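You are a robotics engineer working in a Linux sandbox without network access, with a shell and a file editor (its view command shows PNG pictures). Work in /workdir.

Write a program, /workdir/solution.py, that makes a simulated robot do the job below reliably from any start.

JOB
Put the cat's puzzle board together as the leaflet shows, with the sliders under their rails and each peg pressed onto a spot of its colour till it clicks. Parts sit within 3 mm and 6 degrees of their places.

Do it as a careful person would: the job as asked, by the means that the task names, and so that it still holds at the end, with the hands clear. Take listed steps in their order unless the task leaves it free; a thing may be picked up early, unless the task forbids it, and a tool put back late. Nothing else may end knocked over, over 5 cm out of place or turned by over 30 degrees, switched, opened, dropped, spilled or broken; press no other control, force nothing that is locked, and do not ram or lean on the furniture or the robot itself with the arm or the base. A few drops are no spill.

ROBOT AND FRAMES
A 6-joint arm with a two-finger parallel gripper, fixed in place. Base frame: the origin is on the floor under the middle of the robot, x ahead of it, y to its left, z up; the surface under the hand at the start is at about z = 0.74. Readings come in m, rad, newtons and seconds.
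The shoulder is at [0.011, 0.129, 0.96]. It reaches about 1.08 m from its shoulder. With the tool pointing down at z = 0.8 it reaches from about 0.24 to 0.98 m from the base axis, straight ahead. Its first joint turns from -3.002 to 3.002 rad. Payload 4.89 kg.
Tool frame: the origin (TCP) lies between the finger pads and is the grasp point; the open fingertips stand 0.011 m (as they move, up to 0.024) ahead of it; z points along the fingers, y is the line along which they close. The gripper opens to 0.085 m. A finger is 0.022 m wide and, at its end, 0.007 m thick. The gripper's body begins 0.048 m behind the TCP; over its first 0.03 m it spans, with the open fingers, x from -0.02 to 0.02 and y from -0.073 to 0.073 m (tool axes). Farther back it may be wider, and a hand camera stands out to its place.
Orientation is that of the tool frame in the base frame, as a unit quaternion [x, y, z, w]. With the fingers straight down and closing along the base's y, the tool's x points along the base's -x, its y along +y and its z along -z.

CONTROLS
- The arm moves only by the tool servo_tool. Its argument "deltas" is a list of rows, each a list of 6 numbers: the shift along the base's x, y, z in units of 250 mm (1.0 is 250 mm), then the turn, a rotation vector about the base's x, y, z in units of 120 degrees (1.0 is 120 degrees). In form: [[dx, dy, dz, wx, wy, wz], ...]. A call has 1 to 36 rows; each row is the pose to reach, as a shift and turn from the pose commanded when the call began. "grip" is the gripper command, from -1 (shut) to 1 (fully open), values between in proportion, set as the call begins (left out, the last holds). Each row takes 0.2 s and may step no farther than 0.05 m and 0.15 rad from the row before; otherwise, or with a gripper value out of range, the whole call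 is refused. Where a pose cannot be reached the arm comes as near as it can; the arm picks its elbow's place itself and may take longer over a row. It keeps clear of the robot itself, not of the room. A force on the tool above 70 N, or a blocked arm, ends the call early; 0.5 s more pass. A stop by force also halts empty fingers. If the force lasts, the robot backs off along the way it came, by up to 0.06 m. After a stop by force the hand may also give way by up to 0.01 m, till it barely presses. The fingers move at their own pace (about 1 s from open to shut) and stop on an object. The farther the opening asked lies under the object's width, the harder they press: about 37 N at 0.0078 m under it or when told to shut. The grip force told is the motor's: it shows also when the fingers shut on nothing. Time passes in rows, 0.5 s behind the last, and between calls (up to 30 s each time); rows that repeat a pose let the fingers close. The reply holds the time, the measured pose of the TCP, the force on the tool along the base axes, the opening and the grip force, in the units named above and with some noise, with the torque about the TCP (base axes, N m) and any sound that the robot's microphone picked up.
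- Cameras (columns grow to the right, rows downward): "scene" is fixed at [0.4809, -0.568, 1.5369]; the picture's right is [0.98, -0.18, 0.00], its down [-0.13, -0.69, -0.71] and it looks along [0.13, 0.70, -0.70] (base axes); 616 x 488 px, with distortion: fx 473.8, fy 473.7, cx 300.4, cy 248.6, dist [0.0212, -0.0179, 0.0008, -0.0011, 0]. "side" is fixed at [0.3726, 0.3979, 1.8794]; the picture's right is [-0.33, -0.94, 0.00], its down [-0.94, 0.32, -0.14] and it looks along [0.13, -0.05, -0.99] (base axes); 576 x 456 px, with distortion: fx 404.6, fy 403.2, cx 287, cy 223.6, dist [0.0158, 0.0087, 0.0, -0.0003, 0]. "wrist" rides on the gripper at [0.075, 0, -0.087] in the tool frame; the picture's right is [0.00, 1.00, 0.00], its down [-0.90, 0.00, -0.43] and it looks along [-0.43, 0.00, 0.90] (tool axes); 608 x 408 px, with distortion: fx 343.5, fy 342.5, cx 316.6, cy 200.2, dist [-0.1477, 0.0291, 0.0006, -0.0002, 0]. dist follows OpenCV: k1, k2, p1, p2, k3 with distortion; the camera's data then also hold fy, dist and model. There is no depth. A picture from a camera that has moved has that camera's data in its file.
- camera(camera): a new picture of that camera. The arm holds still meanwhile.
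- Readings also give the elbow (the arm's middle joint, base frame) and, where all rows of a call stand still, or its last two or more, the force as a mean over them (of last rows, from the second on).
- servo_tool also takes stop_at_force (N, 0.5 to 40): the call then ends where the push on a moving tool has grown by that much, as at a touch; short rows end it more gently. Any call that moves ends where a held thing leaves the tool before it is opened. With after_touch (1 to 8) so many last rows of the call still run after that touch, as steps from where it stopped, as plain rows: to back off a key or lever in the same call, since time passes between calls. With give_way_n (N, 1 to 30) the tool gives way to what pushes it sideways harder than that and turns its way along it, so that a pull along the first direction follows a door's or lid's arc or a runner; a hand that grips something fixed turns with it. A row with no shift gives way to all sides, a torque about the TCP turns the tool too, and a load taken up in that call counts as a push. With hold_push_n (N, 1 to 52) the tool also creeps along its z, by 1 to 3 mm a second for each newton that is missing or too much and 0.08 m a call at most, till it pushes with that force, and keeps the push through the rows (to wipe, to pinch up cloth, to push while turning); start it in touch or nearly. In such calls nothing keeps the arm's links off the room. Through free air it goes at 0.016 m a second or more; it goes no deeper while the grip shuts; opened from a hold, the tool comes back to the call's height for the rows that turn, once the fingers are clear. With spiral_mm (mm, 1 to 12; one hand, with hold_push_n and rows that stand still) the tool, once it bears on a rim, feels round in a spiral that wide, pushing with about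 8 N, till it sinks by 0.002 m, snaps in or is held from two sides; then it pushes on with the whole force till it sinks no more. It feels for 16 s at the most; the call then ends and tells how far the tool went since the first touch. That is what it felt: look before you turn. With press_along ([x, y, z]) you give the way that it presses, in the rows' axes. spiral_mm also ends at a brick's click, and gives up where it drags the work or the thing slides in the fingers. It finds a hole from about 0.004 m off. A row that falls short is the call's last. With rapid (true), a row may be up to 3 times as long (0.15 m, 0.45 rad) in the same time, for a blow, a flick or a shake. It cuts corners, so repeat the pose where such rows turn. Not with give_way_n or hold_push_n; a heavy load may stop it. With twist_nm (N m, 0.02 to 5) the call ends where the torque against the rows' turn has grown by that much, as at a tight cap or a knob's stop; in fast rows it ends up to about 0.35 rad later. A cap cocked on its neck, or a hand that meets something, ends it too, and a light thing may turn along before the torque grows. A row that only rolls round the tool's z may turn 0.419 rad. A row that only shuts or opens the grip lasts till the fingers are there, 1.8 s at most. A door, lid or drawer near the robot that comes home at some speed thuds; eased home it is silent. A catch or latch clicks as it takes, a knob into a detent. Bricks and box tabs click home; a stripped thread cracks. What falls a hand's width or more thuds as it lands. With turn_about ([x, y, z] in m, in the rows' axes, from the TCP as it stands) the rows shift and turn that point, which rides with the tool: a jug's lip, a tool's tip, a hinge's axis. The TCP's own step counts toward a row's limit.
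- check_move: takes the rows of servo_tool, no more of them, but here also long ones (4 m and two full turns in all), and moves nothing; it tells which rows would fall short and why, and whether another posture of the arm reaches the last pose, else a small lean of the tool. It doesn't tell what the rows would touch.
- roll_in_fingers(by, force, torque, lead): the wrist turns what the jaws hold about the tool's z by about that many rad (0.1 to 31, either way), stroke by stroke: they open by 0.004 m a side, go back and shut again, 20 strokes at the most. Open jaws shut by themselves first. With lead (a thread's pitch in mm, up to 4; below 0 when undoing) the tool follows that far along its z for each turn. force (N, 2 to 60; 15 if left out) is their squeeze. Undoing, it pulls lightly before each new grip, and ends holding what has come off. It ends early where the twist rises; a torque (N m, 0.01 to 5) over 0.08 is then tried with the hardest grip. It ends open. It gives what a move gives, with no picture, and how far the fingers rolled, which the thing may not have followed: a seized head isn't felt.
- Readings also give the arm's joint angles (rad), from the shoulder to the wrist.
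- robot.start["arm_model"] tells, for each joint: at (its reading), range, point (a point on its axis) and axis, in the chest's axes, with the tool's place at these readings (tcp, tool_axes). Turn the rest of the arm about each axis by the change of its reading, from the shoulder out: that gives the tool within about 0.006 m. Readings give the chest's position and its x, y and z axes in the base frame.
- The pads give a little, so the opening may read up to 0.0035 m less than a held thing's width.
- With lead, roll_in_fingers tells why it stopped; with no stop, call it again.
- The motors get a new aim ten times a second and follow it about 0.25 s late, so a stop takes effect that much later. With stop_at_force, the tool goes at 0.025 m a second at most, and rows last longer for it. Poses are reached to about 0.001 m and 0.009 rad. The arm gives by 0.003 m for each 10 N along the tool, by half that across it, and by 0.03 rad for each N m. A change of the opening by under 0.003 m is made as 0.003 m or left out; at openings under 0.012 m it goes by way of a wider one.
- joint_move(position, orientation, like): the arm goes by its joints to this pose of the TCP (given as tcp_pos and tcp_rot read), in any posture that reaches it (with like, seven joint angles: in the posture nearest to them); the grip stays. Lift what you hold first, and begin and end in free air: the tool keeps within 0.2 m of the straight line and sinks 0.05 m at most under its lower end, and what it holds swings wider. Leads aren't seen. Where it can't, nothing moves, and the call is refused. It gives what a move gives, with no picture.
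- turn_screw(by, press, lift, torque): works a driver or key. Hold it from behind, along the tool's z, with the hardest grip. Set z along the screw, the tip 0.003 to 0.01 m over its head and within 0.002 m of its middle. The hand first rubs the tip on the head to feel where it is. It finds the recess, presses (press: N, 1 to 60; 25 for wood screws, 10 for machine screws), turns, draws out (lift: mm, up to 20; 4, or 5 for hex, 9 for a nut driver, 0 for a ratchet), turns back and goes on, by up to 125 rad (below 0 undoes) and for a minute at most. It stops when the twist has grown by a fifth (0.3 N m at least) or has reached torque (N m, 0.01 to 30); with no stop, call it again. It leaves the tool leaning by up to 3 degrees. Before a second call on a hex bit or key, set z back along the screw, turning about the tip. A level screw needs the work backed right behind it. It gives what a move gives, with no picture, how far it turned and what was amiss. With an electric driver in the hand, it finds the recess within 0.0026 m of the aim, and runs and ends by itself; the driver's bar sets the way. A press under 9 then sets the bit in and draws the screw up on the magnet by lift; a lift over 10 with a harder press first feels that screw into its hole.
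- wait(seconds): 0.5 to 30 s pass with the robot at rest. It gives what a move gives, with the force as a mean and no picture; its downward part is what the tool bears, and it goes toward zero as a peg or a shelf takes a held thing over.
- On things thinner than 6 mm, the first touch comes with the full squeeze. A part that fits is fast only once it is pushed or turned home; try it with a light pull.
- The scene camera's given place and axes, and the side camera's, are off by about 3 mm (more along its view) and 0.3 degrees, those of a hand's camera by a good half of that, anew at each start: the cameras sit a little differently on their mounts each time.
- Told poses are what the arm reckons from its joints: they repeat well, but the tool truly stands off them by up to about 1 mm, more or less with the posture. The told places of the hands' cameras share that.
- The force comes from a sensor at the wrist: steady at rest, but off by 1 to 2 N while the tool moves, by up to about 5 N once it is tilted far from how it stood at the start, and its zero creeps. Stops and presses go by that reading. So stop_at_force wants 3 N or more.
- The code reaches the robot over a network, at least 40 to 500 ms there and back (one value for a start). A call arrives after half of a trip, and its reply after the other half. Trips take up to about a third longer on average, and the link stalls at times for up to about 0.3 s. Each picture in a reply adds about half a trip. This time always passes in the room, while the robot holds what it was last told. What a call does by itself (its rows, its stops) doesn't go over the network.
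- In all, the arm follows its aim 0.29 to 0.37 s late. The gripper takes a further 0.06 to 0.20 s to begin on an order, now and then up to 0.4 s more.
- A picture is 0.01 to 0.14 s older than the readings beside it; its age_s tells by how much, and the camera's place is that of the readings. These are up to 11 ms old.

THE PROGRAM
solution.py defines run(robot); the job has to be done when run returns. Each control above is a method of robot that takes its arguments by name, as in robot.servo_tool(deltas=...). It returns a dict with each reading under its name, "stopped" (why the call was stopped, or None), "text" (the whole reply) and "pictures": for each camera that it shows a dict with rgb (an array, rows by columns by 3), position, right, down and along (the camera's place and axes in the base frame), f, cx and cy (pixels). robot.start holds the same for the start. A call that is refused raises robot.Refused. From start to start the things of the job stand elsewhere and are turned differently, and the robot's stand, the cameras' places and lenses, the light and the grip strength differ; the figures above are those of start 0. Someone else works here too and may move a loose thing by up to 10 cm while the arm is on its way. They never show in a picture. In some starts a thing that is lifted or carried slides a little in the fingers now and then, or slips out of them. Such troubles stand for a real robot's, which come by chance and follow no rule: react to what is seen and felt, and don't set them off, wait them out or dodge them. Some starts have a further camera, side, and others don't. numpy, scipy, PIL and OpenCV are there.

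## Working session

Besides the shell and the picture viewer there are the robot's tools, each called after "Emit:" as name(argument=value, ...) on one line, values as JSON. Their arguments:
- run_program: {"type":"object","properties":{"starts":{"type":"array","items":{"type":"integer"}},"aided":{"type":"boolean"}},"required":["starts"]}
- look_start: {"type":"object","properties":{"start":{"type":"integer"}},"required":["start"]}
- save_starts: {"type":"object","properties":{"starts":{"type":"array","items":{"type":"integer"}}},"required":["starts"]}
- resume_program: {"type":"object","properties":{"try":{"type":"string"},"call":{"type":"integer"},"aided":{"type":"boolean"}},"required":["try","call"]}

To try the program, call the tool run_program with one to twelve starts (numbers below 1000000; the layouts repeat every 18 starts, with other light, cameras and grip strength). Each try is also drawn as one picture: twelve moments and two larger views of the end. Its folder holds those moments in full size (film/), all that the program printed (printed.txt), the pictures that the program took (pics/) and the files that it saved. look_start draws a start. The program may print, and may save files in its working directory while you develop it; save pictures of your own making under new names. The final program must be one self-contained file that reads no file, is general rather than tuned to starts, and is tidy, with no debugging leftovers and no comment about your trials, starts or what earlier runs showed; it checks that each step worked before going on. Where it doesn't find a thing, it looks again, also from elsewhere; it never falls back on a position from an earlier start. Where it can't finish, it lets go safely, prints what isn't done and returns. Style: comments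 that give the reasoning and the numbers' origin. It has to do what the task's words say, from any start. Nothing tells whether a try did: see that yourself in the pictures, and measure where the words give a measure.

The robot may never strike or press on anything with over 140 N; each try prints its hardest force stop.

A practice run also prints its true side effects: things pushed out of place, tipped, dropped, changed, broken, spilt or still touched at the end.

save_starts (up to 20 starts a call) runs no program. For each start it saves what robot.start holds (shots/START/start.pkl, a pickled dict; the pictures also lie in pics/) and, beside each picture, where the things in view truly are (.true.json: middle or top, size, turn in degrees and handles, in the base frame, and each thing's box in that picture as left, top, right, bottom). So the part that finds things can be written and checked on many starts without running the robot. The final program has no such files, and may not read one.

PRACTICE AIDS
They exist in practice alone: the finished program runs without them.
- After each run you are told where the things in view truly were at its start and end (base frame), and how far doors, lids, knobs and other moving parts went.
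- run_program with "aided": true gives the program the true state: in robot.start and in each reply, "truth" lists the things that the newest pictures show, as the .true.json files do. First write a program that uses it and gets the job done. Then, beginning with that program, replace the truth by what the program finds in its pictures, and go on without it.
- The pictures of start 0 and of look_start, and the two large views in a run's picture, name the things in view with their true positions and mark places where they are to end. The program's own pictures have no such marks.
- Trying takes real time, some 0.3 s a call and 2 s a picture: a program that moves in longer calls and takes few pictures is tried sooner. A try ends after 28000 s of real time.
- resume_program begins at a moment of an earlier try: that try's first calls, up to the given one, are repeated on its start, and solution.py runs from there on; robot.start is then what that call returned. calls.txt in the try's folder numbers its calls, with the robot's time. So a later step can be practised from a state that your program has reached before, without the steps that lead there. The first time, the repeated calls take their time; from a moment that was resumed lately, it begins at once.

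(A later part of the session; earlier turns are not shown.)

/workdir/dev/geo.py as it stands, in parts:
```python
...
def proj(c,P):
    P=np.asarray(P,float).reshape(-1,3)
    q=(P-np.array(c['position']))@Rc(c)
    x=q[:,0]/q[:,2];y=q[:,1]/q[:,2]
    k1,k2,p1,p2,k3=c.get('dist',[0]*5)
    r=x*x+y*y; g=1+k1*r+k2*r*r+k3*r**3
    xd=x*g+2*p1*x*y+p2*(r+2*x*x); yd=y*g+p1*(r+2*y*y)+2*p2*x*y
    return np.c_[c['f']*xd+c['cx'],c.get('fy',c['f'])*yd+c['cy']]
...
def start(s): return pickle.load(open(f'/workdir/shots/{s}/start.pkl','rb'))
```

Emit:
run_program(starts=[0], aided=true)

```text
start 0: the program crashed; ended at 4 s after 3 calls; force stops 0; side effects: none; picture: runs/003_start0/film.png
truly, at the start (base frame, m): puzzle board middle [0.756, 0.275, 0.758], turned 95.0 degrees; red slider middle [0.635, -0.235, 0.753], turned 100.0 degrees; yellow slider middle [0.592, -0.073, 0.753], turned -174.0 degrees; blue slider middle [0.534, 0.01, 0.753], turned 111.0 degrees; stop pin middle [0.561, 0.211, 0.761], turned -42.0 degrees; notched upright middle [0.777, 0.518, 0.782], turned 13.0 degrees; notched upright middle [0.833, 0.574, 0.782], turned -147.0 degrees; notched upright middle [0.681, 0.526, 0.782], turned -60.0 degrees; green treat drum middle [0.6, 0.543, 0.759], turned -66.0 degrees; purple treat drum middle [0.668, 0.645, 0.759], turned -11.0 degrees; treat cup middle [0.589, 0.363, 0.758], turned -66.0 degrees; cup cover middle [0.681, -0.024, 0.755], turned -8.0 degrees; treat cup middle [0.511, 0.659, 0.758], turned -171.0 degrees; cup cover middle [0.556, 0.115, 0.755], turned -109.0 degrees; tall orange peg middle [0.824, 0.049, 0.75], turned -28.0 degrees; short teal peg middle [0.777, -0.183, 0.75], turned -145.0 degrees
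truly, at the end (base frame, m): puzzle board middle [0.756, 0.275, 0.758], turned 95.0 degrees; red slider middle [0.635, -0.235, 0.753], turned 100.0 degrees; yellow slider middle [0.592, -0.073, 0.753], turned -174.0 degrees; blue slider middle [0.534, 0.01, 0.753], turned 111.0 degrees; stop pin middle [0.561, 0.211, 0.761], turned -42.0 degrees; notched upright middle [0.777, 0.518, 0.782], turned 13.0 degrees; notched upright middle [0.833, 0.574, 0.782], turned -147.0 degrees; notched upright middle [0.681, 0.526, 0.782], turned -60.0 degrees; green treat drum middle [0.6, 0.543, 0.759], turned -66.0 degrees; purple treat drum middle [0.668, 0.645, 0.759], turned -11.0 degrees; treat cup middle [0.589, 0.363, 0.758], turned -66.0 degrees; cup cover middle [0.681, -0.024, 0.755], turned -8.0 degrees; treat cup middle [0.511, 0.659, 0.758], turned -171.0 degrees; cup cover middle [0.556, 0.115, 0.755], turned -109.0 degrees; tall orange peg middle [0.824, 0.049, 0.75], turned -28.0 degrees; short teal peg middle [0.777, -0.183, 0.75], turned -145.0 degrees
16 [{'name': 'puzzle board', 'centre': [0.756, 0.275, 0.758], 'size': [0.32, 0.2, 0.035], 'yaw': 95.0, 'tilt': 0, 'foot_top_z': [0.74, 0.775]}, {'name': 'red slider', 'centre': [0.635, -0.235, 0.753], 'size': [0.05, 0.04, 0.026], 'yaw': 100.0, 'tilt': 0, 'foot_top_z': [0.74, 0.766]}]
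Traceback (most recent call last):
  File "solution.py", line 49, in run
    view('board',B+[0.02,0,0],5,80,0.30)
    ~~~~^^^^^^^^^^^^^^^^^^^^^^^^^^^^^^^^
  File "solution.py", line 47, in view
    r=robot.camera(camera='wrist'); c=dict(r['pictures']['wrist']); c['tag']=tag; c['tcp']=r['tcp_pos']; c['rot']=r['tcp_rot']; c['truth']=r['truth']; x.pics.append(c)
                                                                                           ~^^^^^^^^^^^
KeyError: 'tcp_pos'
```

```bash
cd /workdir; sed -i "s/c\['tcp'\]=r\['tcp_pos'\]; c\['rot'\]=r\['tcp_rot'\]; c\['truth'\]=r\['truth'\]/c['tcp']=x.last['tcp_pos']; c['rot']=x.last['tcp_rot']; c['truth']=r.get('truth'); (len(x.pics)==0) and print(r.keys(),r['text'],{k:v for k,v in c.items() if k not in ('rgb','truth')})/; s/    print(len(robot.start.*//" dev/x2.py; cat dev/xlib.py dev/x2.py > solution.py
```

```text
(no output)
```

Emit:
run_program(starts=[0], aided=true)

```text
start 0: the program ran to its end; ended at 153 s after 92 calls; force stops 0; side effects: none; picture: runs/004_start0/film.png
truly, at the start (base frame, m): puzzle board middle [0.756, 0.275, 0.758], turned 95.0 degrees; red slider middle [0.635, -0.235, 0.753], turned 100.0 degrees; yellow slider middle [0.592, -0.073, 0.753], turned -174.0 degrees; blue slider middle [0.534, 0.01, 0.753], turned 111.0 degrees; stop pin middle [0.561, 0.211, 0.761], turned -42.0 degrees; notched upright middle [0.777, 0.518, 0.782], turned 13.0 degrees; notched upright middle [0.833, 0.574, 0.782], turned -147.0 degrees; notched upright middle [0.681, 0.526, 0.782], turned -60.0 degrees; green treat drum middle [0.6, 0.543, 0.759], turned -66.0 degrees; purple treat drum middle [0.668, 0.645, 0.759], turned -11.0 degrees; treat cup middle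 [0.589, 0.363, 0.758], turned -66.0 degrees; cup cover middle [0.681, -0.024, 0.755], turned -8.0 degrees; treat cup middle [0.511, 0.659, 0.758], turned -171.0 degrees; cup cover middle [0.556, 0.115, 0.755], turned -109.0 degrees; tall orange peg middle [0.824, 0.049, 0.75], turned -28.0 degrees; short teal peg middle [0.777, -0.183, 0.75], turned -145.0 degrees
truly, at the end (base frame, m): puzzle board middle [0.757, 0.272, 0.758], turned 95.0 degrees; red slider middle [0.642, -0.239, 0.753], turned 99.0 degrees; yellow slider middle [0.592, -0.073, 0.753], turned -174.0 degrees; blue slider middle [0.534, 0.01, 0.753], turned 111.0 degrees; stop pin middle [0.535, 0.208, 0.749], turned -80.0 degrees; notched upright middle [0.777, 0.518, 0.782], turned 13.0 degrees; notched upright middle [0.833, 0.574, 0.782], turned -147.0 degrees; notched upright middle [0.681, 0.526, 0.782], turned -60.0 degrees; green treat drum middle [0.6, 0.543, 0.759], turned -66.0 degrees; purple treat drum middle [0.668, 0.645, 0.759], turned -11.0 degrees; treat cup middle [0.586, 0.364, 0.758], turned -75.0 degrees; cup cover middle [0.681, -0.024, 0.755], turned -8.0 degrees; treat cup middle [0.511, 0.659, 0.758], turned -171.0 degrees; cup cover middle [0.556, 0.115, 0.755], turned -109.0 degrees; tall orange peg middle [0.824, 0.049, 0.75], turned -28.0 degrees; short teal peg middle [0.777, -0.183, 0.75], turned -145.0 degrees
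dict_keys(['stopped', 'text', 'taken', 'truth', 'pictures']) taken {'position': array([0.7241, 0.2705, 1.0552]), 'right': array([-0.0821,  0.9966, -0.0031]), 'down': array([0.981 , 0.0814, 0.1764]), 'along': array([ 0.1761,  0.0114, -0.9844]), 'f': 343.5, 'cx': 316.6, 'cy': 200.2, 'fy': 342.5, 'dist': array([-0.1477,  0.0291,  0.0006, -0.0002,  0.    ]), 'model': 'radial', 'age_s': 0.048, 'tag': 'board', 'tcp': [0.7728, 0.2745, 0.9516], 'rot': [-0.041, 0.99, -0.007, -0.134]}
```

```bash
cd /workdir/dev; python3 -c "
from geo import *
P=pickle.load(open('../runs/004_start0/pics.pkl','rb'))
print([(i,c['tag']) for i,c in enumerate(P)])
def sheet(idx,n,name,crop=None,s=1):
    ims=[]
    for i in idx:
        im=P[i]['rgb'][:,:,::-1].copy()
        if crop: im=im[crop[1]:crop[3],crop[0]:crop[2]]
        im=cv2.resize(im,None,fx=s,fy=s,interpolation=cv2.INTER_CUBIC); cv2.putText(im,str(i),(3,20),0,.7,(0,0,255),2); ims.append(im)
    while len(ims)%n: ims.append(ims[0]*0)
    cv2.imwrite(name,np.vstack([np.hstack(ims[k:k+n]) for k in range(0,len(ims),n)]))
sheet(range(12),3,'v/b.png')
sheet(range(12,len(P)),5,'v/p.png',(227,110,407,290),2)
"
```

```text
[(0, 'board'), (1, 'board'), (2, 'board'), (3, 'board'), (4, 'board'), (5, 'board'), (6, 'board'), (7, 'board'), (8, 'board'), (9, 'board'), (10, 'board'), (11, 'board'), (12, 'upright'), (13, 'upright'), (14, 'upright'), (15, 'drum'), (16, 'drum'), (17, 'drum'), (18, 'cup'), (19, 'cup'), (20, 'teal'), (21, 'teal'), (22, 'teal'), (23, 'teal'), (24, 'pin'), (25, 'pin'), (26, 'cover'), (27, 'cover'), (28, 'slider'), (29, 'slider'), (30, 'slider'), (31, 'orange'), (32, 'orange'), (33, 'orange'), (34, 'orange')]
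```

View /workdir/dev/v/b.png

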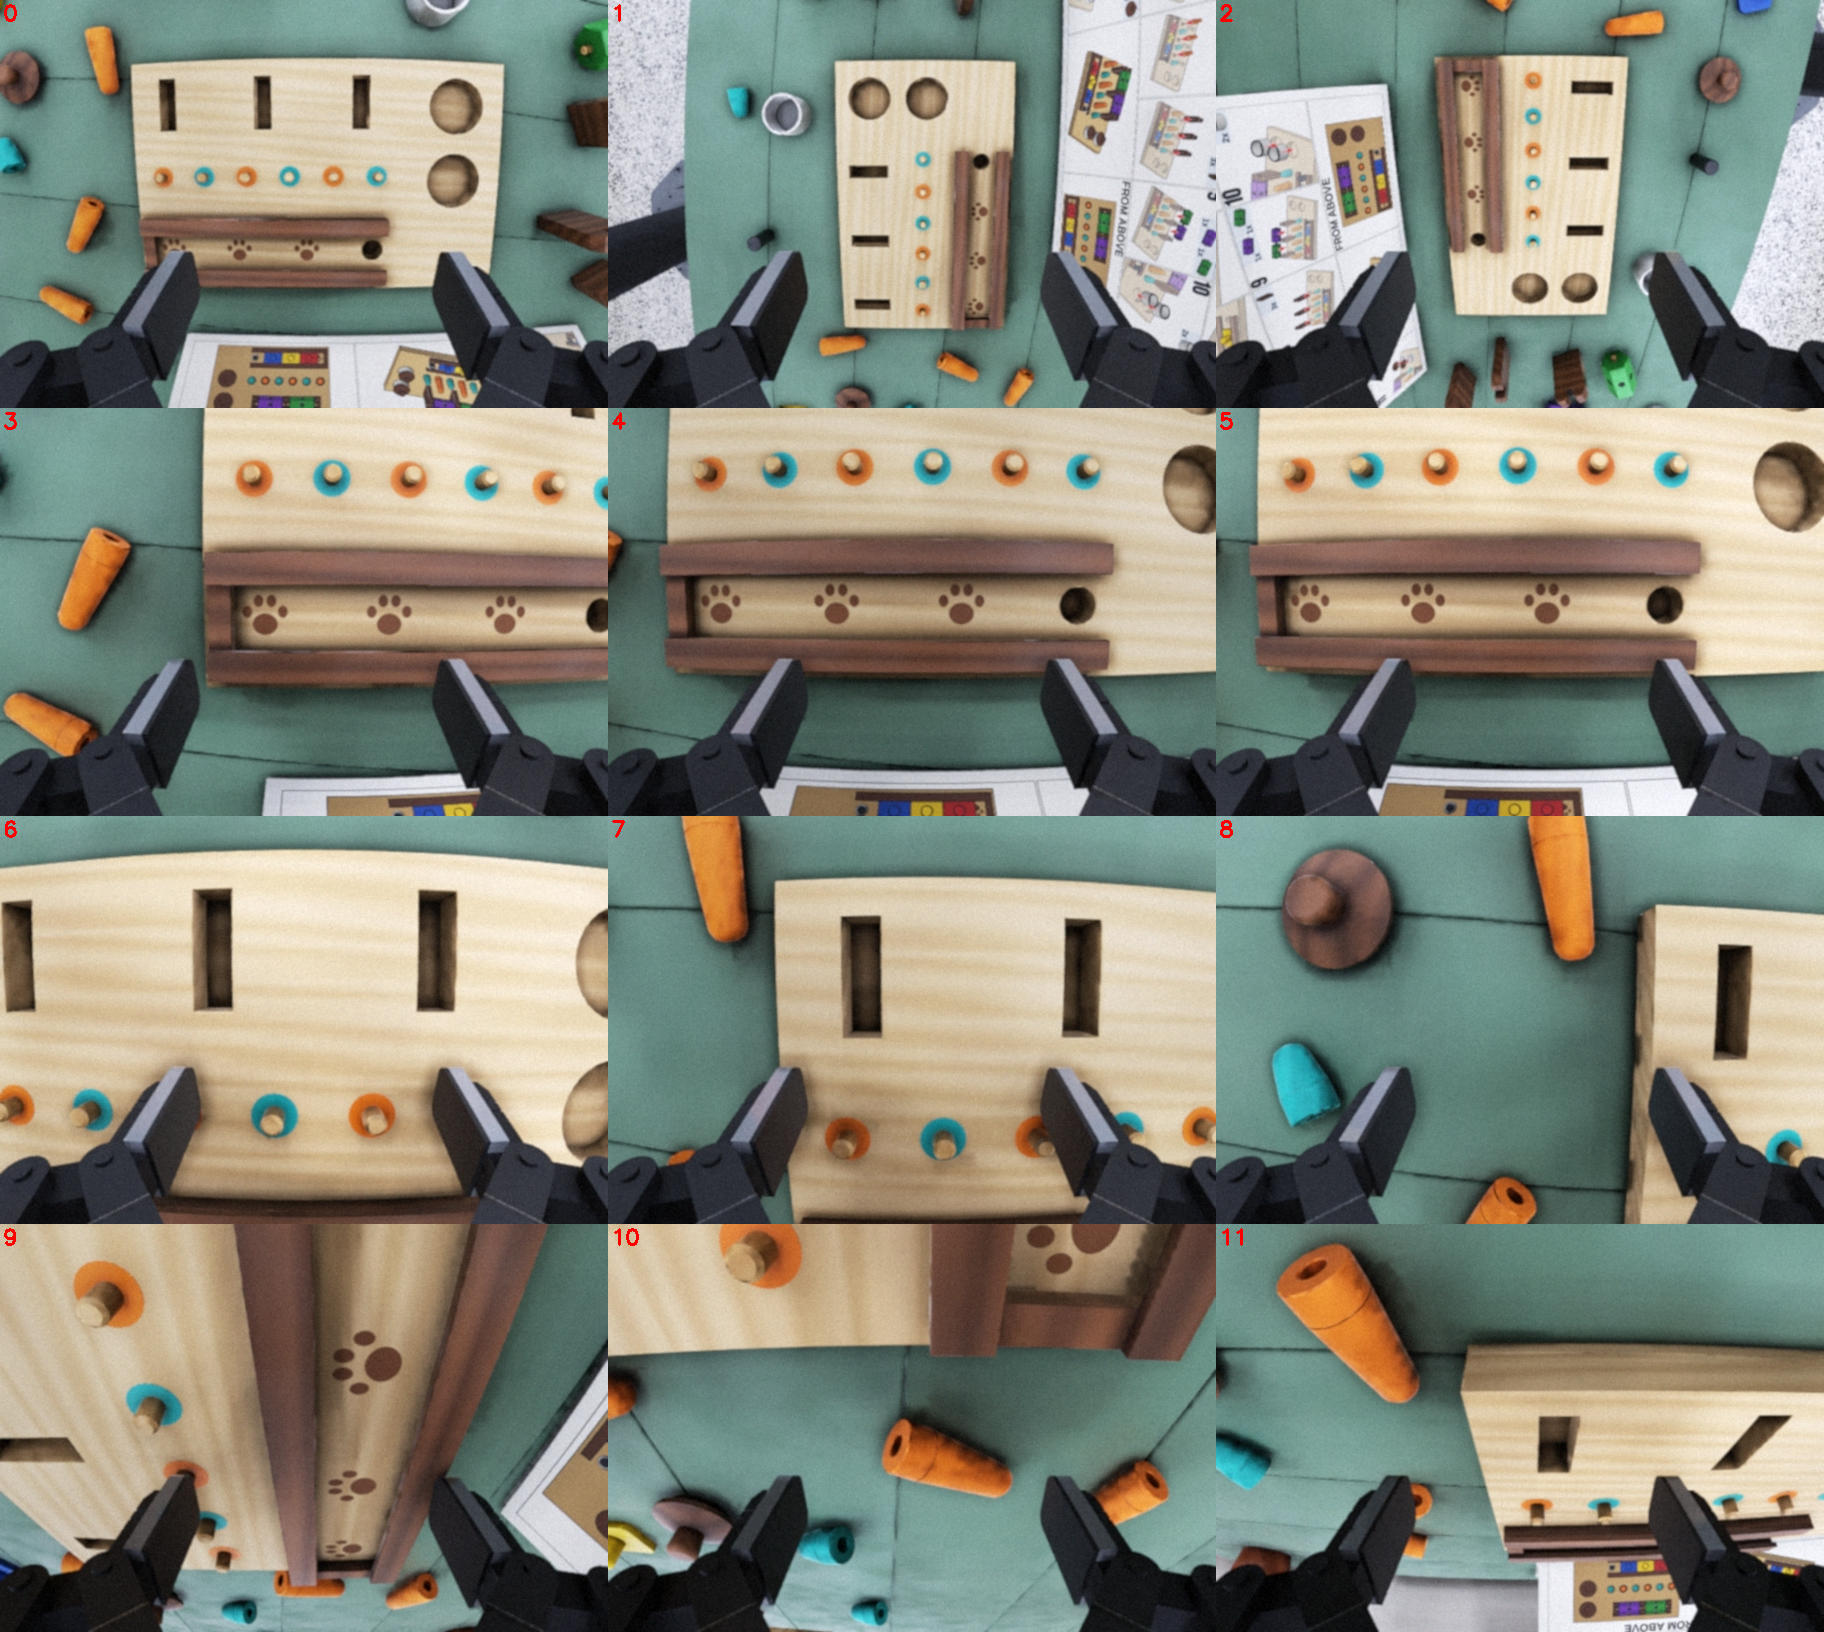

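View /workdir/dev/v/p.png

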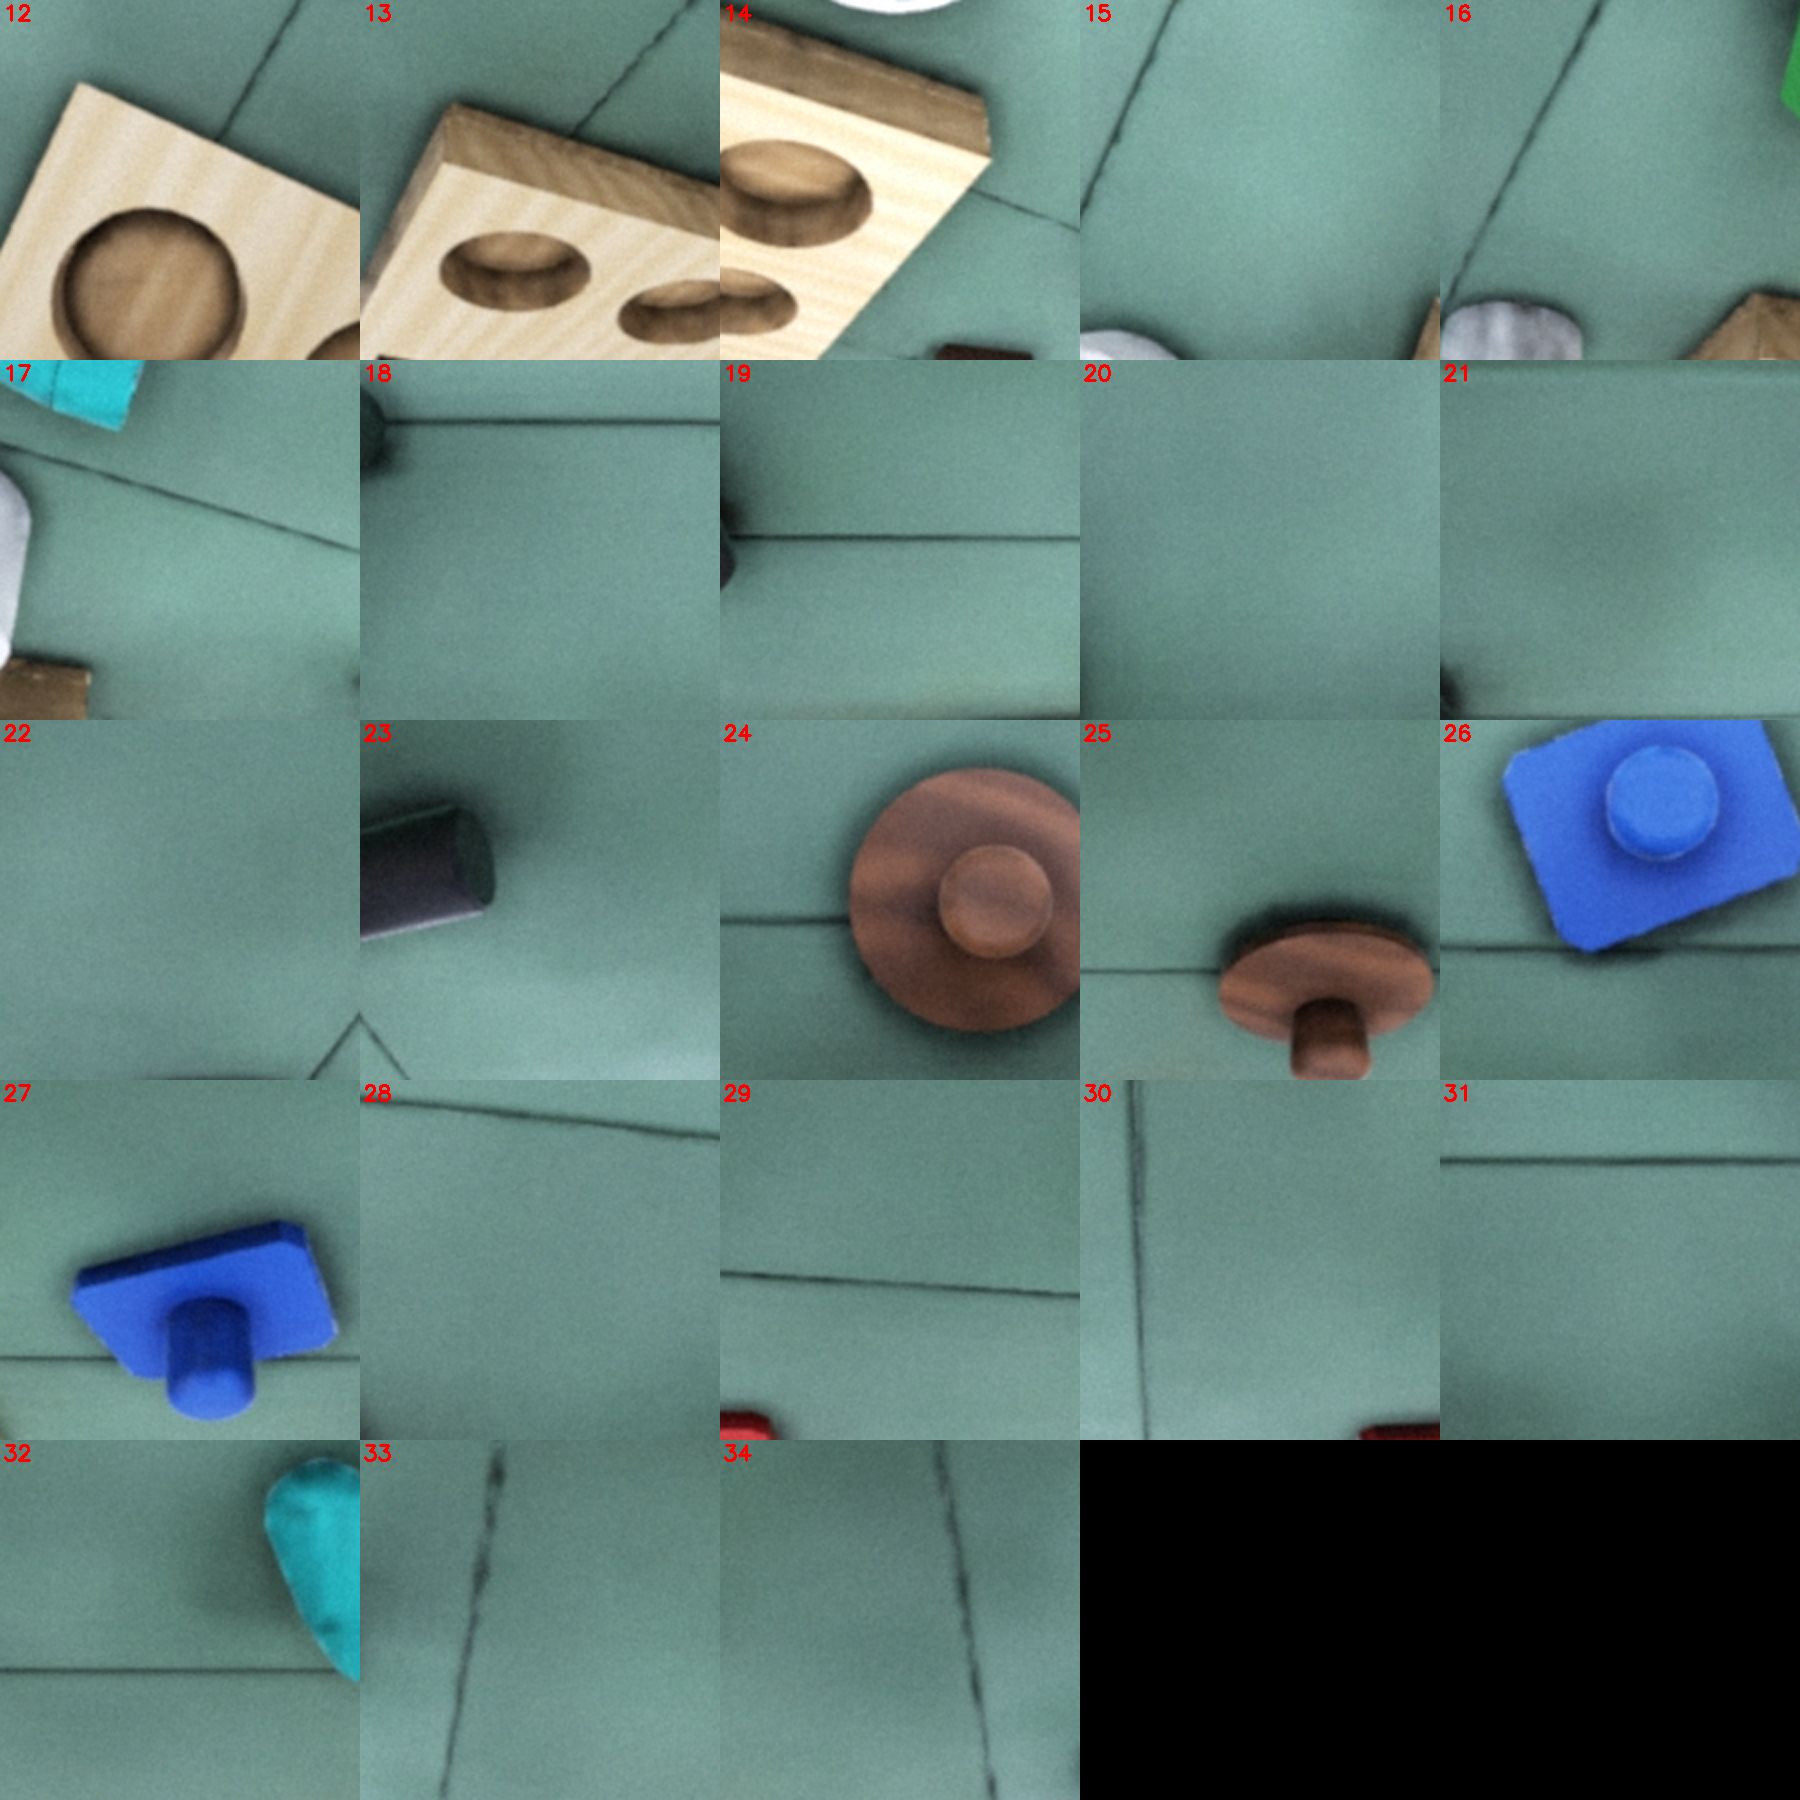

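```bash
cd /workdir/dev; python3 -c "
from geo import *
from scipy.spatial.transform import Rotation as Rot
np.set_printoptions(precision=4,suppress=True,linewidth=200)
P=pickle.load(open('../runs/004_start0/pics.pkl','rb'))
for i in (3,4,5,6): print(i,P[i]['tcp'])
for s in range(0,18,2):
    st=start(s); c=st['pictures']['wrist']; R=Rot.from_quat(st['tcp_rot']).as_matrix()
    print(s,R.T@(c['position']-st['tcp_pos']),R.T@c['along'],R.T@c['right'],c['f'],c['fy'],c['cx'],c['cy'],c['dist'][:2])
ims=[]
for s in range(18):
    st=start(s)
    xs=np.arange(1.35,0.35,-0.0033);ys=np.arange(0.95,-0.95,-0.0033)
    X,Y=np.meshgrid(xs,ys,indexing='ij');Pw=np.c_[X.ravel(),Y.ravel(),np.full(X.size,0.745)]
    c=st['pictures']['side'];uv=proj(c,Pw).astype(np.float32).reshape(*X.shape,2)
    im=cv2.remap(c['rgb'][:,:,::-1].copy(),uv[...,0],uv[...,1],cv2.INTER_LINEAR)
    cv2.circle(im,(int(0.95/0.0033),int(1.29/0.0033)),int(0.92/0.0033),(0,0,255),1);cv2.circle(im,(int(0.95/0.0033),int(1.29/0.0033)),int(1.06/0.0033),(255,0,0),1)
    cv2.putText(im,str(s),(3,20),0,.7,(0,0,255),2); ims.append(im)
cv2.imwrite('v/o.png',np.vstack([np.hstack(ims[k:k+3]) for k in range(0,18,3)]))
"
```

```text
3 [0.8509, 0.1767, 0.8213]
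4 [0.8489, 0.2549, 0.8205]
5 [0.8479, 0.2657, 0.8212]
6 [0.7455, 0.2652, 0.7816]
0 [ 0.0745  0.     -0.0868] [-0.4308 -0.0011  0.9025] [-0.0006  1.      0.0009] 343.5 342.5 316.6 200.2 [-0.1477  0.0291]
2 [ 0.0756  0.0002 -0.0864] [-0.4312 -0.0004  0.9023] [0.001  1.     0.0009] 343.5 342.5 316.6 200.2 [-0.1477  0.0291]
4 [ 0.0744 -0.0001 -0.0869] [-0.4318 -0.0001  0.902 ] [0.001  1.     0.0007] 343.5 342.5 316.6 200.2 [-0.1477  0.0291]
6 [ 0.075  -0.0009 -0.0866] [-0.4317  0.0004  0.902 ] [0.0021 1.     0.0006] 343.5 342.5 316.6 200.2 [-0.1477  0.0291]
8 [ 0.0743  0.0003 -0.0868] [-0.4288  0.0021  0.9034] [ 0.0004  1.     -0.0021] 343.5 342.5 316.6 200.2 [-0.1477  0.0291]
10 [ 0.075   0.0006 -0.0868] [-0.4308  0.0004  0.9025] [ 0.      1.     -0.0004] 343.5 342.5 316.6 200.2 [-0.1477  0.0291]
12 [ 0.0759  0.0002 -0.0866] [-0.4301 -0.0006  0.9027] [0.0005 1.     0.0008] 343.5 342.5 316.6 200.2 [-0.1477  0.0291]
14 [ 0.0755  0.     -0.0867] [-0.4311 -0.0011  0.9023] [-0.0008  1.      0.0008] 343.5 342.5 316.6 200.2 [-0.1477  0.0291]
16 [ 0.0757  0.     -0.0865] [-0.4307  0.0003  0.9025] [-0.0001  1.     -0.0004] 343.5 342.5 316.6 200.2 [-0.1477  0.0291]
```

View /workdir/dev/v/o.png

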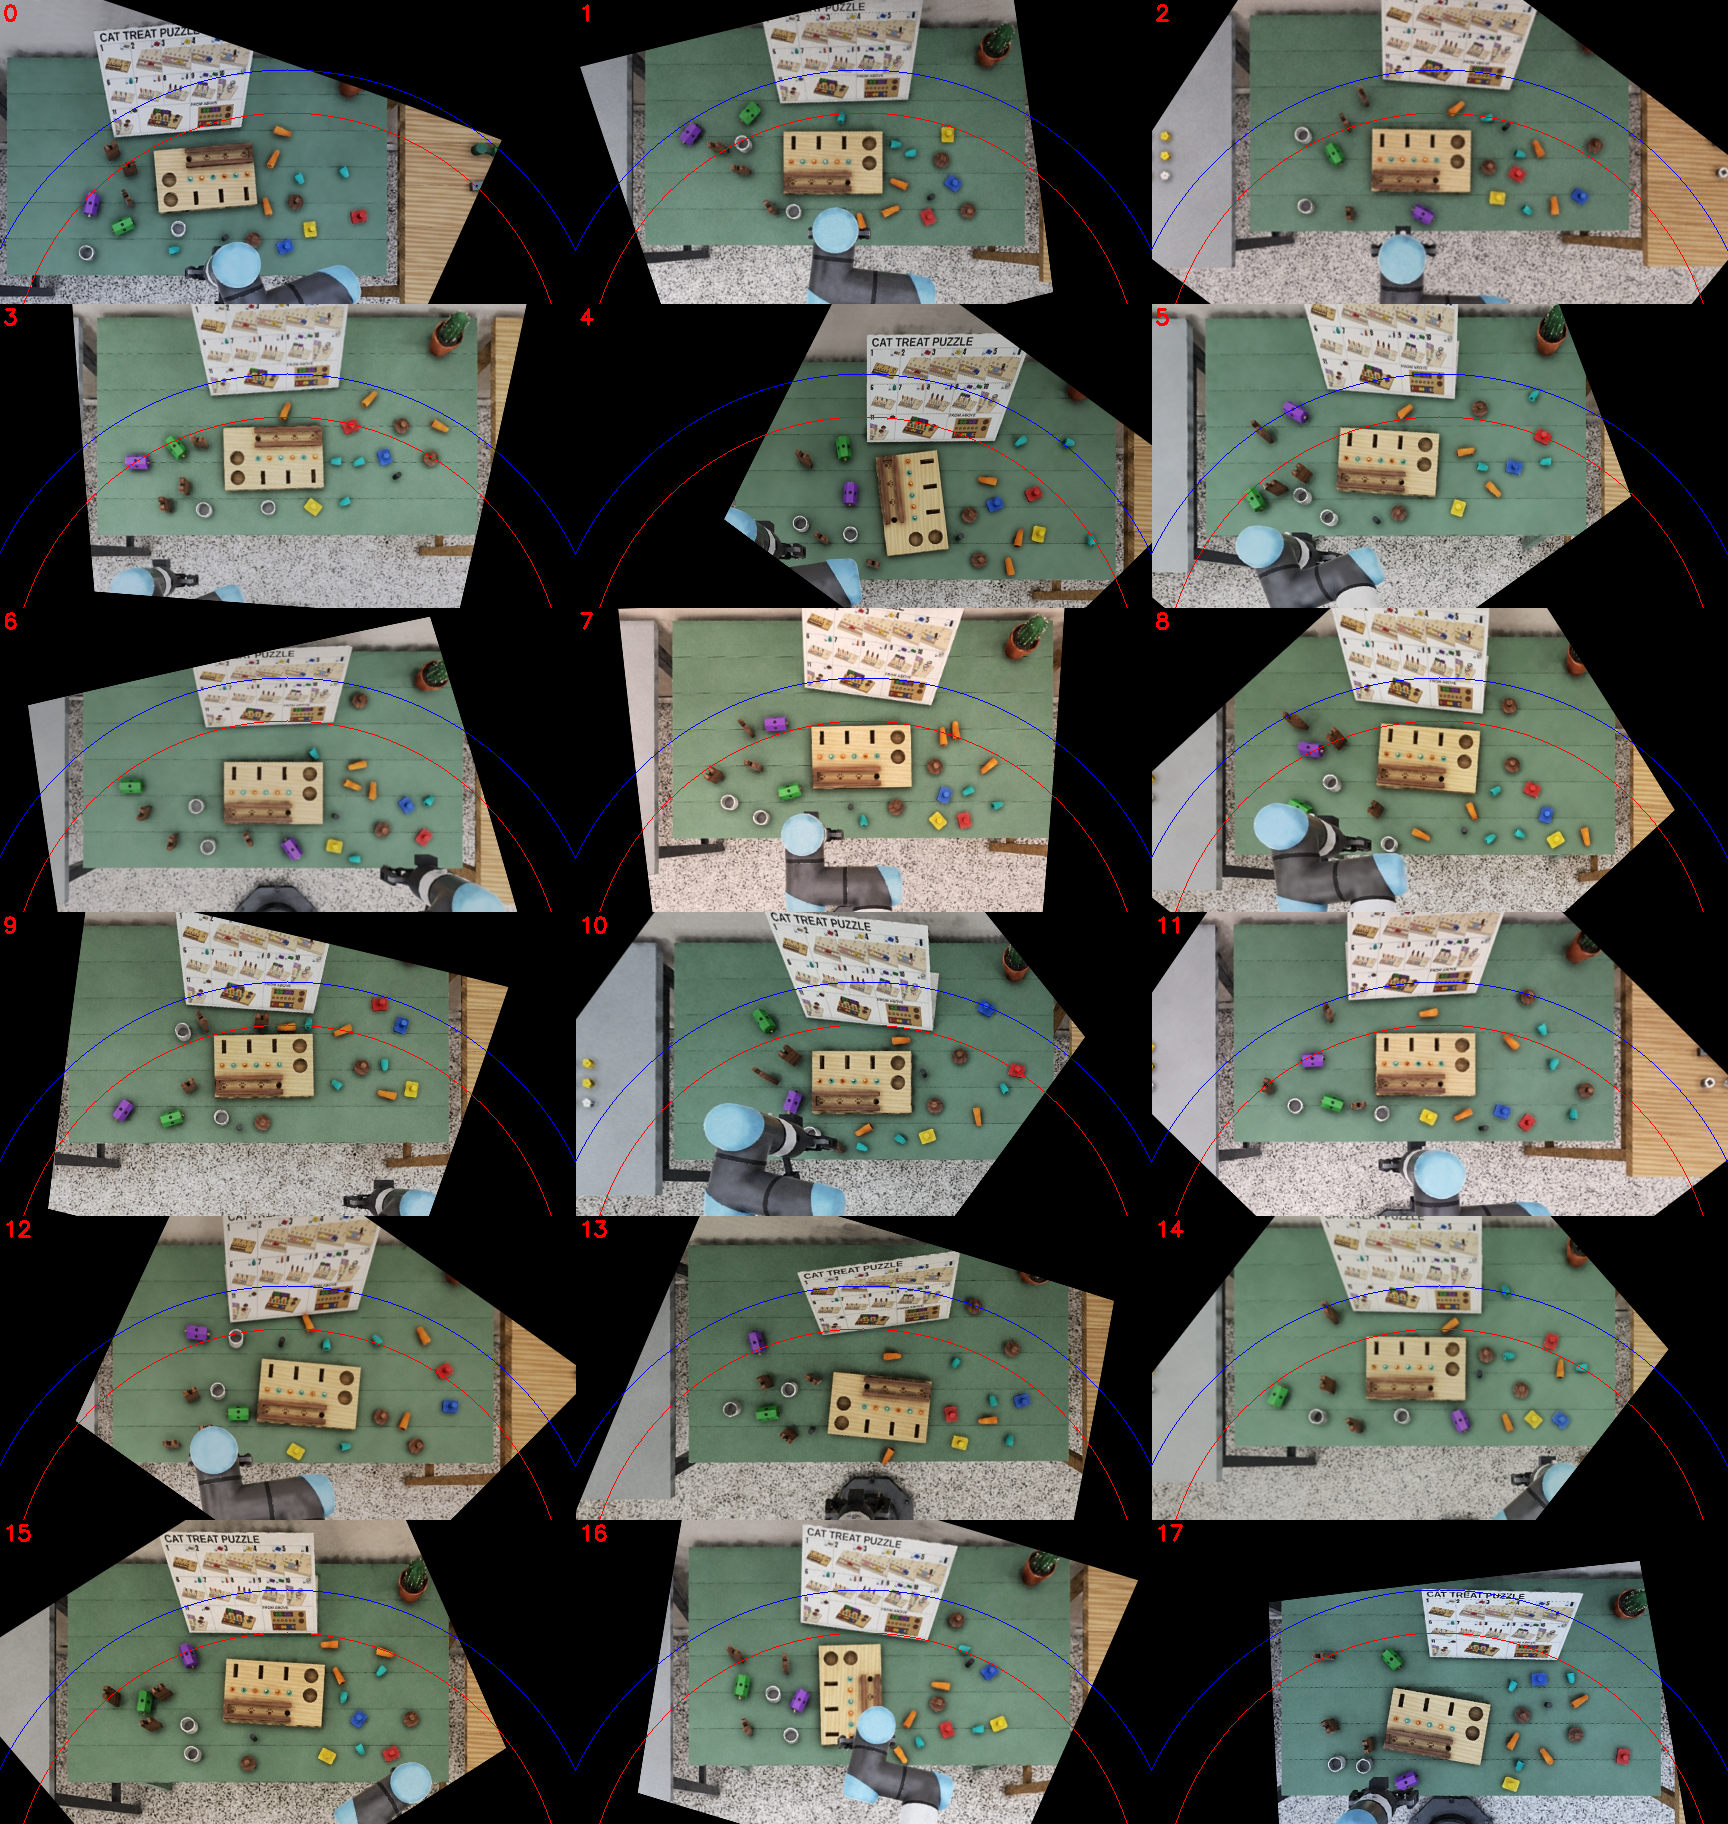

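```bash
cd /workdir; cat > dev/xlib.py <<'E'
import numpy as np, cv2, pickle, time
from scipy.spatial.transform import Rotation as Rot
def unit(v): v=np.asarray(v,float); return v/np.linalg.norm(v)
def rz(a): return Rot.from_rotvec([0,0,a]).as_matrix()
def rv(v): return Rot.from_rotvec(v).as_matrix()
def pose(p=(0,0,0),R=np.eye(3)):
    T=np.eye(4);T[:3,:3]=R;T[:3,3]=p;return T
DOWN=np.diag([-1.,1,-1])
CAMP=np.array([0.075,0,-0.0868]); CAMR=np.array([[0,1,0],[-0.9025,0,-0.4308],[-0.4308,0,0.9025]]).T
class Kin:
    def __init__(s,start):
        m=start['arm_model']; k=[0,1,3,4,5,6]
        s.at=np.array(m['at'])[k]; s.rng=np.array(m['range'])[k]; s.pt=np.array(m['point'])[k]+start['chest position']; s.ax=np.array(m['axis'])[k]
        s.ax/=np.linalg.norm(s.ax,axis=1)[:,None]
        s.T0=pose(np.array(m['tcp'])+start['chest position'],Rot.from_matrix(np.array(m['tool_axes']).T).as_matrix())
        n=s.ax[1]; flat=lambda v: np.linalg.norm(v-n*(v@n))
        s.a2=flat(s.pt[2]-s.pt[1]); s.a3=flat(s.pt[3]-s.pt[2]); s.d4=(s.pt[4]-s.pt[0])@n
        s.d5=-(s.pt[5]-s.pt[4])@s.ax[4]; s.d6=(s.T0[:3,3]-s.pt[4])@s.ax[5]
        s.off=0; s.off=s.at-s.ik(s.T0)[0]
    def ik(s,T):
        z=T[:3,2]; W=T[:3,3]-z*s.d6-s.pt[0]
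        q1=np.arctan2(W[1],W[0])-np.arcsin(s.d4/np.hypot(W[0],W[1]))
        n=np.array([-np.sin(q1),np.cos(q1),0]); e=np.array([np.cos(q1),np.sin(q1),0])
        a5=unit(np.cross(n,z)); V=W+a5*s.d5; r,h=V@e,V[2]; d=np.hypot(r,h)
        q3=np.arccos(np.clip((d*d-s.a2**2-s.a3**2)/(2*s.a2*s.a3),-1,1))
        q2=np.arctan2(r,h)-np.arctan2(s.a3*np.sin(q3),s.a2+s.a3*np.cos(q3))
        q4=q2+q3+np.arctan2(-a5[2],-a5@e)
        q5=np.arccos(-z@n); q6=np.arctan2(-T[:3,1]@a5,T[:3,0]@a5)
        return np.array([q1,q2,q3,q4,q5,q6])+s.off, s.a2+s.a3-d
    def fk(s,q):
        T=np.eye(4)
        for a,p,d in zip(s.ax,s.pt,q-s.at):
            R=rv(a*d); T=T@pose(p-R@p,R)
        return T@s.T0
class X:
    def __init__(s,robot):
        s.r=robot; s.last=robot.start; s.sync(); s.pics=[]; s.kin=Kin(robot.start)
    def meas(s): return pose(s.last['tcp_pos'],Rot.from_quat(s.last['tcp_rot']).as_matrix())
    def sync(s): s.T=s.meas()
    @property
    def p(s): return s.T[:3,3].copy()
    @property
    def R(s): return s.T[:3,:3].copy()
    def follow(s,Ts,hold=0,say=False,**kw):
        Ts=list(Ts)+[Ts[-1]]*hold
        while Ts:
            n=len(Ts) if len(Ts)<=20 else 18
            part,Ts=Ts[:n],Ts[n:]
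            rows=[[float(v) for v in np.r_[(T[:3,3]-s.p)/0.25,Rot.from_matrix(T[:3,:3]@s.R.T).as_rotvec()/(2*np.pi/3)]] for T in part]
            s.last=s.r.servo_tool(deltas=rows,**kw)
            if say: print(s.last['text'])
            s.T=part[-1]
            if s.last['stopped']:
                print('STOP',s.last['stopped']); s.sync(); break
            if np.linalg.norm(s.p-s.last['tcp_pos'])>0.004:
                print('OFF',s.p,s.last['text']); s.sync(); break
        return s.last
    def go(s,p=None,R=None,step=0.045,ang=0.14,**kw):
        p=s.p if p is None else np.asarray(p,float); R=s.R if R is None else R
        dp=p-s.p; w=Rot.from_matrix(R@s.R.T).as_rotvec()
        n=int(max(1,np.ceil(np.linalg.norm(dp)/step),np.ceil(np.linalg.norm(w)/ang)))
        return s.follow([pose(s.p+dp*k/n,rv(w*k/n)@s.R) for k in range(1,n+1)],**kw)
    def swing(s,p,R,**kw):
        T=pose(p,R); qa,_=s.kin.ik(s.T); qb,m=s.kin.ik(T); assert m>0,('reach',p,m)
        n=1
        while True:
            Ts=[s.T]+[s.kin.fk(qa+(qb-qa)*k/n) for k in range(1,n)]+[T]
            if all(np.linalg.norm(a[:3,3]-b[:3,3])<0.047 and Rot.from_matrix(a[:3,:3]@b[:3,:3].T).magnitude()<0.145 for a,b in zip(Ts,Ts[1:])): break
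            n+=1
        return s.follow(Ts[1:],**kw)
    def over(s,p,R,z=0.88,**kw):
        if s.p[2]<z-0.002: s.go([s.p[0],s.p[1],z])
        s.swing([p[0],p[1],max(z,p[2])],R)
        return s.go(p,R,**kw)
    def grip(s,w,hold=0,**kw):
        return s.go(grip=float(np.clip(w/0.085*2-1,-1,1)),hold=hold,**kw)
    def pic(s,cam='wrist',tag=''):
        r=s.r.camera(camera=cam); c=dict(r['pictures'][cam]); c['tag']=tag; c['tool']=s.meas(); c['cmd']=s.T; c['opening']=s.last['opening']; c['truth']=r.get('truth'); c['cam']=cam; s.pics.append(c); s.save(); return c
    def save(s): pickle.dump(s.pics,open('pics.pkl','wb'))
    def campose(s,target,az,el,dist):
        az=np.radians(az);el=np.radians(el)
        a=np.array([np.cos(az)*np.cos(el),np.sin(az)*np.cos(el),-np.sin(el)]); r=np.array([-np.sin(az),np.cos(az),0]); d=np.cross(a,r)
        R=np.c_[r,d,a]@CAMR.T; u,_,vt=np.linalg.svd(R); R=u@vt
        return np.asarray(target)-a*dist-R@CAMP,R
E
cd dev; python3 -c "
from geo import *
exec(open('xlib.py').read())
np.set_printoptions(precision=4,suppress=True,linewidth=200)
for s in (0,1,6,15):
    k=Kin(start(s)); print(k.a2,k.a3,k.d4,k.d5,k.d6,k.off,k.pt[0])
k=Kin(start(0))
T=pose([0.8589,0.2205,0.8602],Rot.from_quat([-0.043,0.954,0.013,0.296]).as_matrix())
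print(k.ik(T),[0.112, 0.791, 1.492, 2.883, 1.585, 0.016]); print(k.fk(k.ik(T)[0])-T)
T=pose([0.9352, 0.5084, 0.9752],T[:3,:3]); print(k.ik(T),[0.44, 1.265,0.223, 2.059, 1.768, 0.291])
P=pickle.load(open('../runs/004_start0/pics.pkl','rb'))
for i in (3,4,5): print(k.ik(pose(P[i]['tcp'],Rot.from_quat(P[i]['rot']).as_matrix())))
"
```

```text
0.42497854590869794 0.39201483970380396 0.1339526358241017 0.1000502894518523 0.2420412570692813 [-0.0001  0.0002 -0.0001 -0.0001  0.0009 -0.0001] [ 0.0599 -0.0001  0.96  ]
0.42502326515042543 0.39206911300875047 0.1339911293484842 0.10000939926255117 0.24209607958431478 [ 0.      0.0001 -0.0002 -0.0001 -0.0005  0.    ] [ 0.06   -0.0001  0.96  ]
0.42500054326379855 0.39198946356593184 0.1340345397382707 0.1000220657434352 0.24199491964298733 [ 0.0001  0.0001 -0.0001 -0.0001  0.001   0.0001] [ 0.06   -0.0002  0.96  ]
0.42501904040306937 0.3920939928161429 0.13402057597972544 0.10003463843040662 0.24206468853159255 [ 0.0001  0.0003 -0.0003  0.0001  0.0007  0.0002] [0.0601 0.     0.9599]
(array([0.1106, 0.7907, 1.4913, 2.8834, 1.5594, 0.0167]), np.float64(0.21641799652347893)) [0.112, 0.791, 1.492, 2.883, 1.585, 0.016]
[[-0.0002 -0.0134 -0.0026 -0.0006]
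 [-0.     -0.0015  0.0236  0.0057]
 [ 0.0003  0.0196 -0.     -0.0001]
 [ 0.      0.      0.      0.    ]]
(array([0.4403, 1.2644, 0.2241, 2.061 , 1.3756, 0.2923]), np.float64(0.005122609244672005)) [0.44, 1.265, 0.223, 2.059, 1.768, 0.291]
(array([ 0.057 ,  1.2201,  0.4095,  1.2734,  1.561 , -0.0265]), np.float64(0.017048598902625556))
(array([0.1445, 1.3956, 0.0525, 1.0941, 1.591 , 0.0537]), np.float64(0.0002824793516388313))
(array([ 0.1573,  1.4202, -0.0001,  1.0743,  1.5926,  0.0663]), np.float64(-5.7348171144111504e-05))
```

```bash
cd /workdir; sed -i 's/q5=np.arccos(-z@n)/q5=np.arccos(z@n)/' dev/xlib.py; cat > dev/x3.py <<'E'
def run(robot):
    np.set_printoptions(precision=4,suppress=True,linewidth=200)
    x=X(robot); t0=time.time()
    def view(tag,t,az,el,d):
        p,R=x.campose(t,az,el,d)
        if x.kin.ik(pose(p,R))[1]<0.002: print('skip',tag,az,el); return
        x.over(p,R,hold=1)
        x.pic(tag=tag)
    for tag,t,azs,d in [('upright',[0.681,0.526,0.79],[-60,30],0.19),('drum',[0.6,0.543,0.76],[-66,24],0.19),('cup',[0.589,0.363,0.76],[0],0.16),('teal',[0.523,0.378,0.75],[0,-80,80],0.16),('pin',[0.561,0.211,0.76],[0],0.16),('cover',[0.556,0.115,0.755],[0],0.16),('slider',[0.592,-0.073,0.75],[6,-84],0.16),('orange',[0.663,0.07,0.75],[0,-80,80],0.16)]:
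        view(tag,t,azs[0],90,d)
        for az in azs: view(tag,t,az,40,d+0.03)
    view('board',[0.816,0.31,0.76],-85,45,0.17)
    view('board',[0.816,0.34,0.76],-85,30,0.22)
    view('board',[0.756,0.245,0.76],5,35,0.2)
    view('board',[0.70,0.38,0.76],5,70,0.18)
    x.over([0.6,0.0,0.9],DOWN,hold=1)
    for k in range(8):
        x.go(x.p+[0.0004,0,0]); print('small',x.p,np.array(x.last['tcp_pos'])-x.p,x.last['time'])
    for k in range(2):
        x.go(hold=2); print('hold',np.array(x.last['tcp_pos'])-x.p)
    c=robot.start['pictures']['scene']
    a=c['along']; p=c['position']+a*0.5+c['down']*0.08
    print(p)
    yaw=np.arctan2(a[1],a[0])
    x.swing(p,rz(yaw-np.pi/2)@DOWN,hold=1); x.pic('scene','hand'); x.grip(0.022,hold=1); x.pic(tag='fingers')
    x.swing(p,rz(yaw)@DOWN,hold=1); x.pic('scene','hand'); x.grip(0.0,hold=1);x.pic('scene','hand'); x.pic(tag='fingers'); x.grip(0.085,hold=1); x.pic('scene','hand'); x.pic(tag='fingers')
    x.swing([0.55,-0.15,0.9],DOWN)
    for w in (0.085,0.05,0.0):
        x.go([0.5,-0.15,0.772],grip=w/0.085*2-1,hold=5); x.go([0.5,-0.15,0.745],step=0.002,stop_at_force=4,say=(w==0)); print(w,x.last['tcp_pos'],x.last['ft_force'],x.last['opening'])
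        x.go(hold=2); print(x.last['tcp_pos'],x.last['ft_force']); x.go(x.p+[0,0,0.02]); print(x.p-x.last['tcp_pos'])
    print(time.time()-t0)
    for c in x.pics:
        if c['cam']=='wrist':
            T=c['tool']; print(c['tag'],T[:3,3]-c['cmd'][:3,3],Rot.from_matrix(T[:3,:3]@c['cmd'][:3,:3].T).as_rotvec(),T[:3,:3].T@(c['position']-T[:3,3]))
E
cat dev/xlib.py dev/x3.py > solution.py
```

```text
(no output)
```

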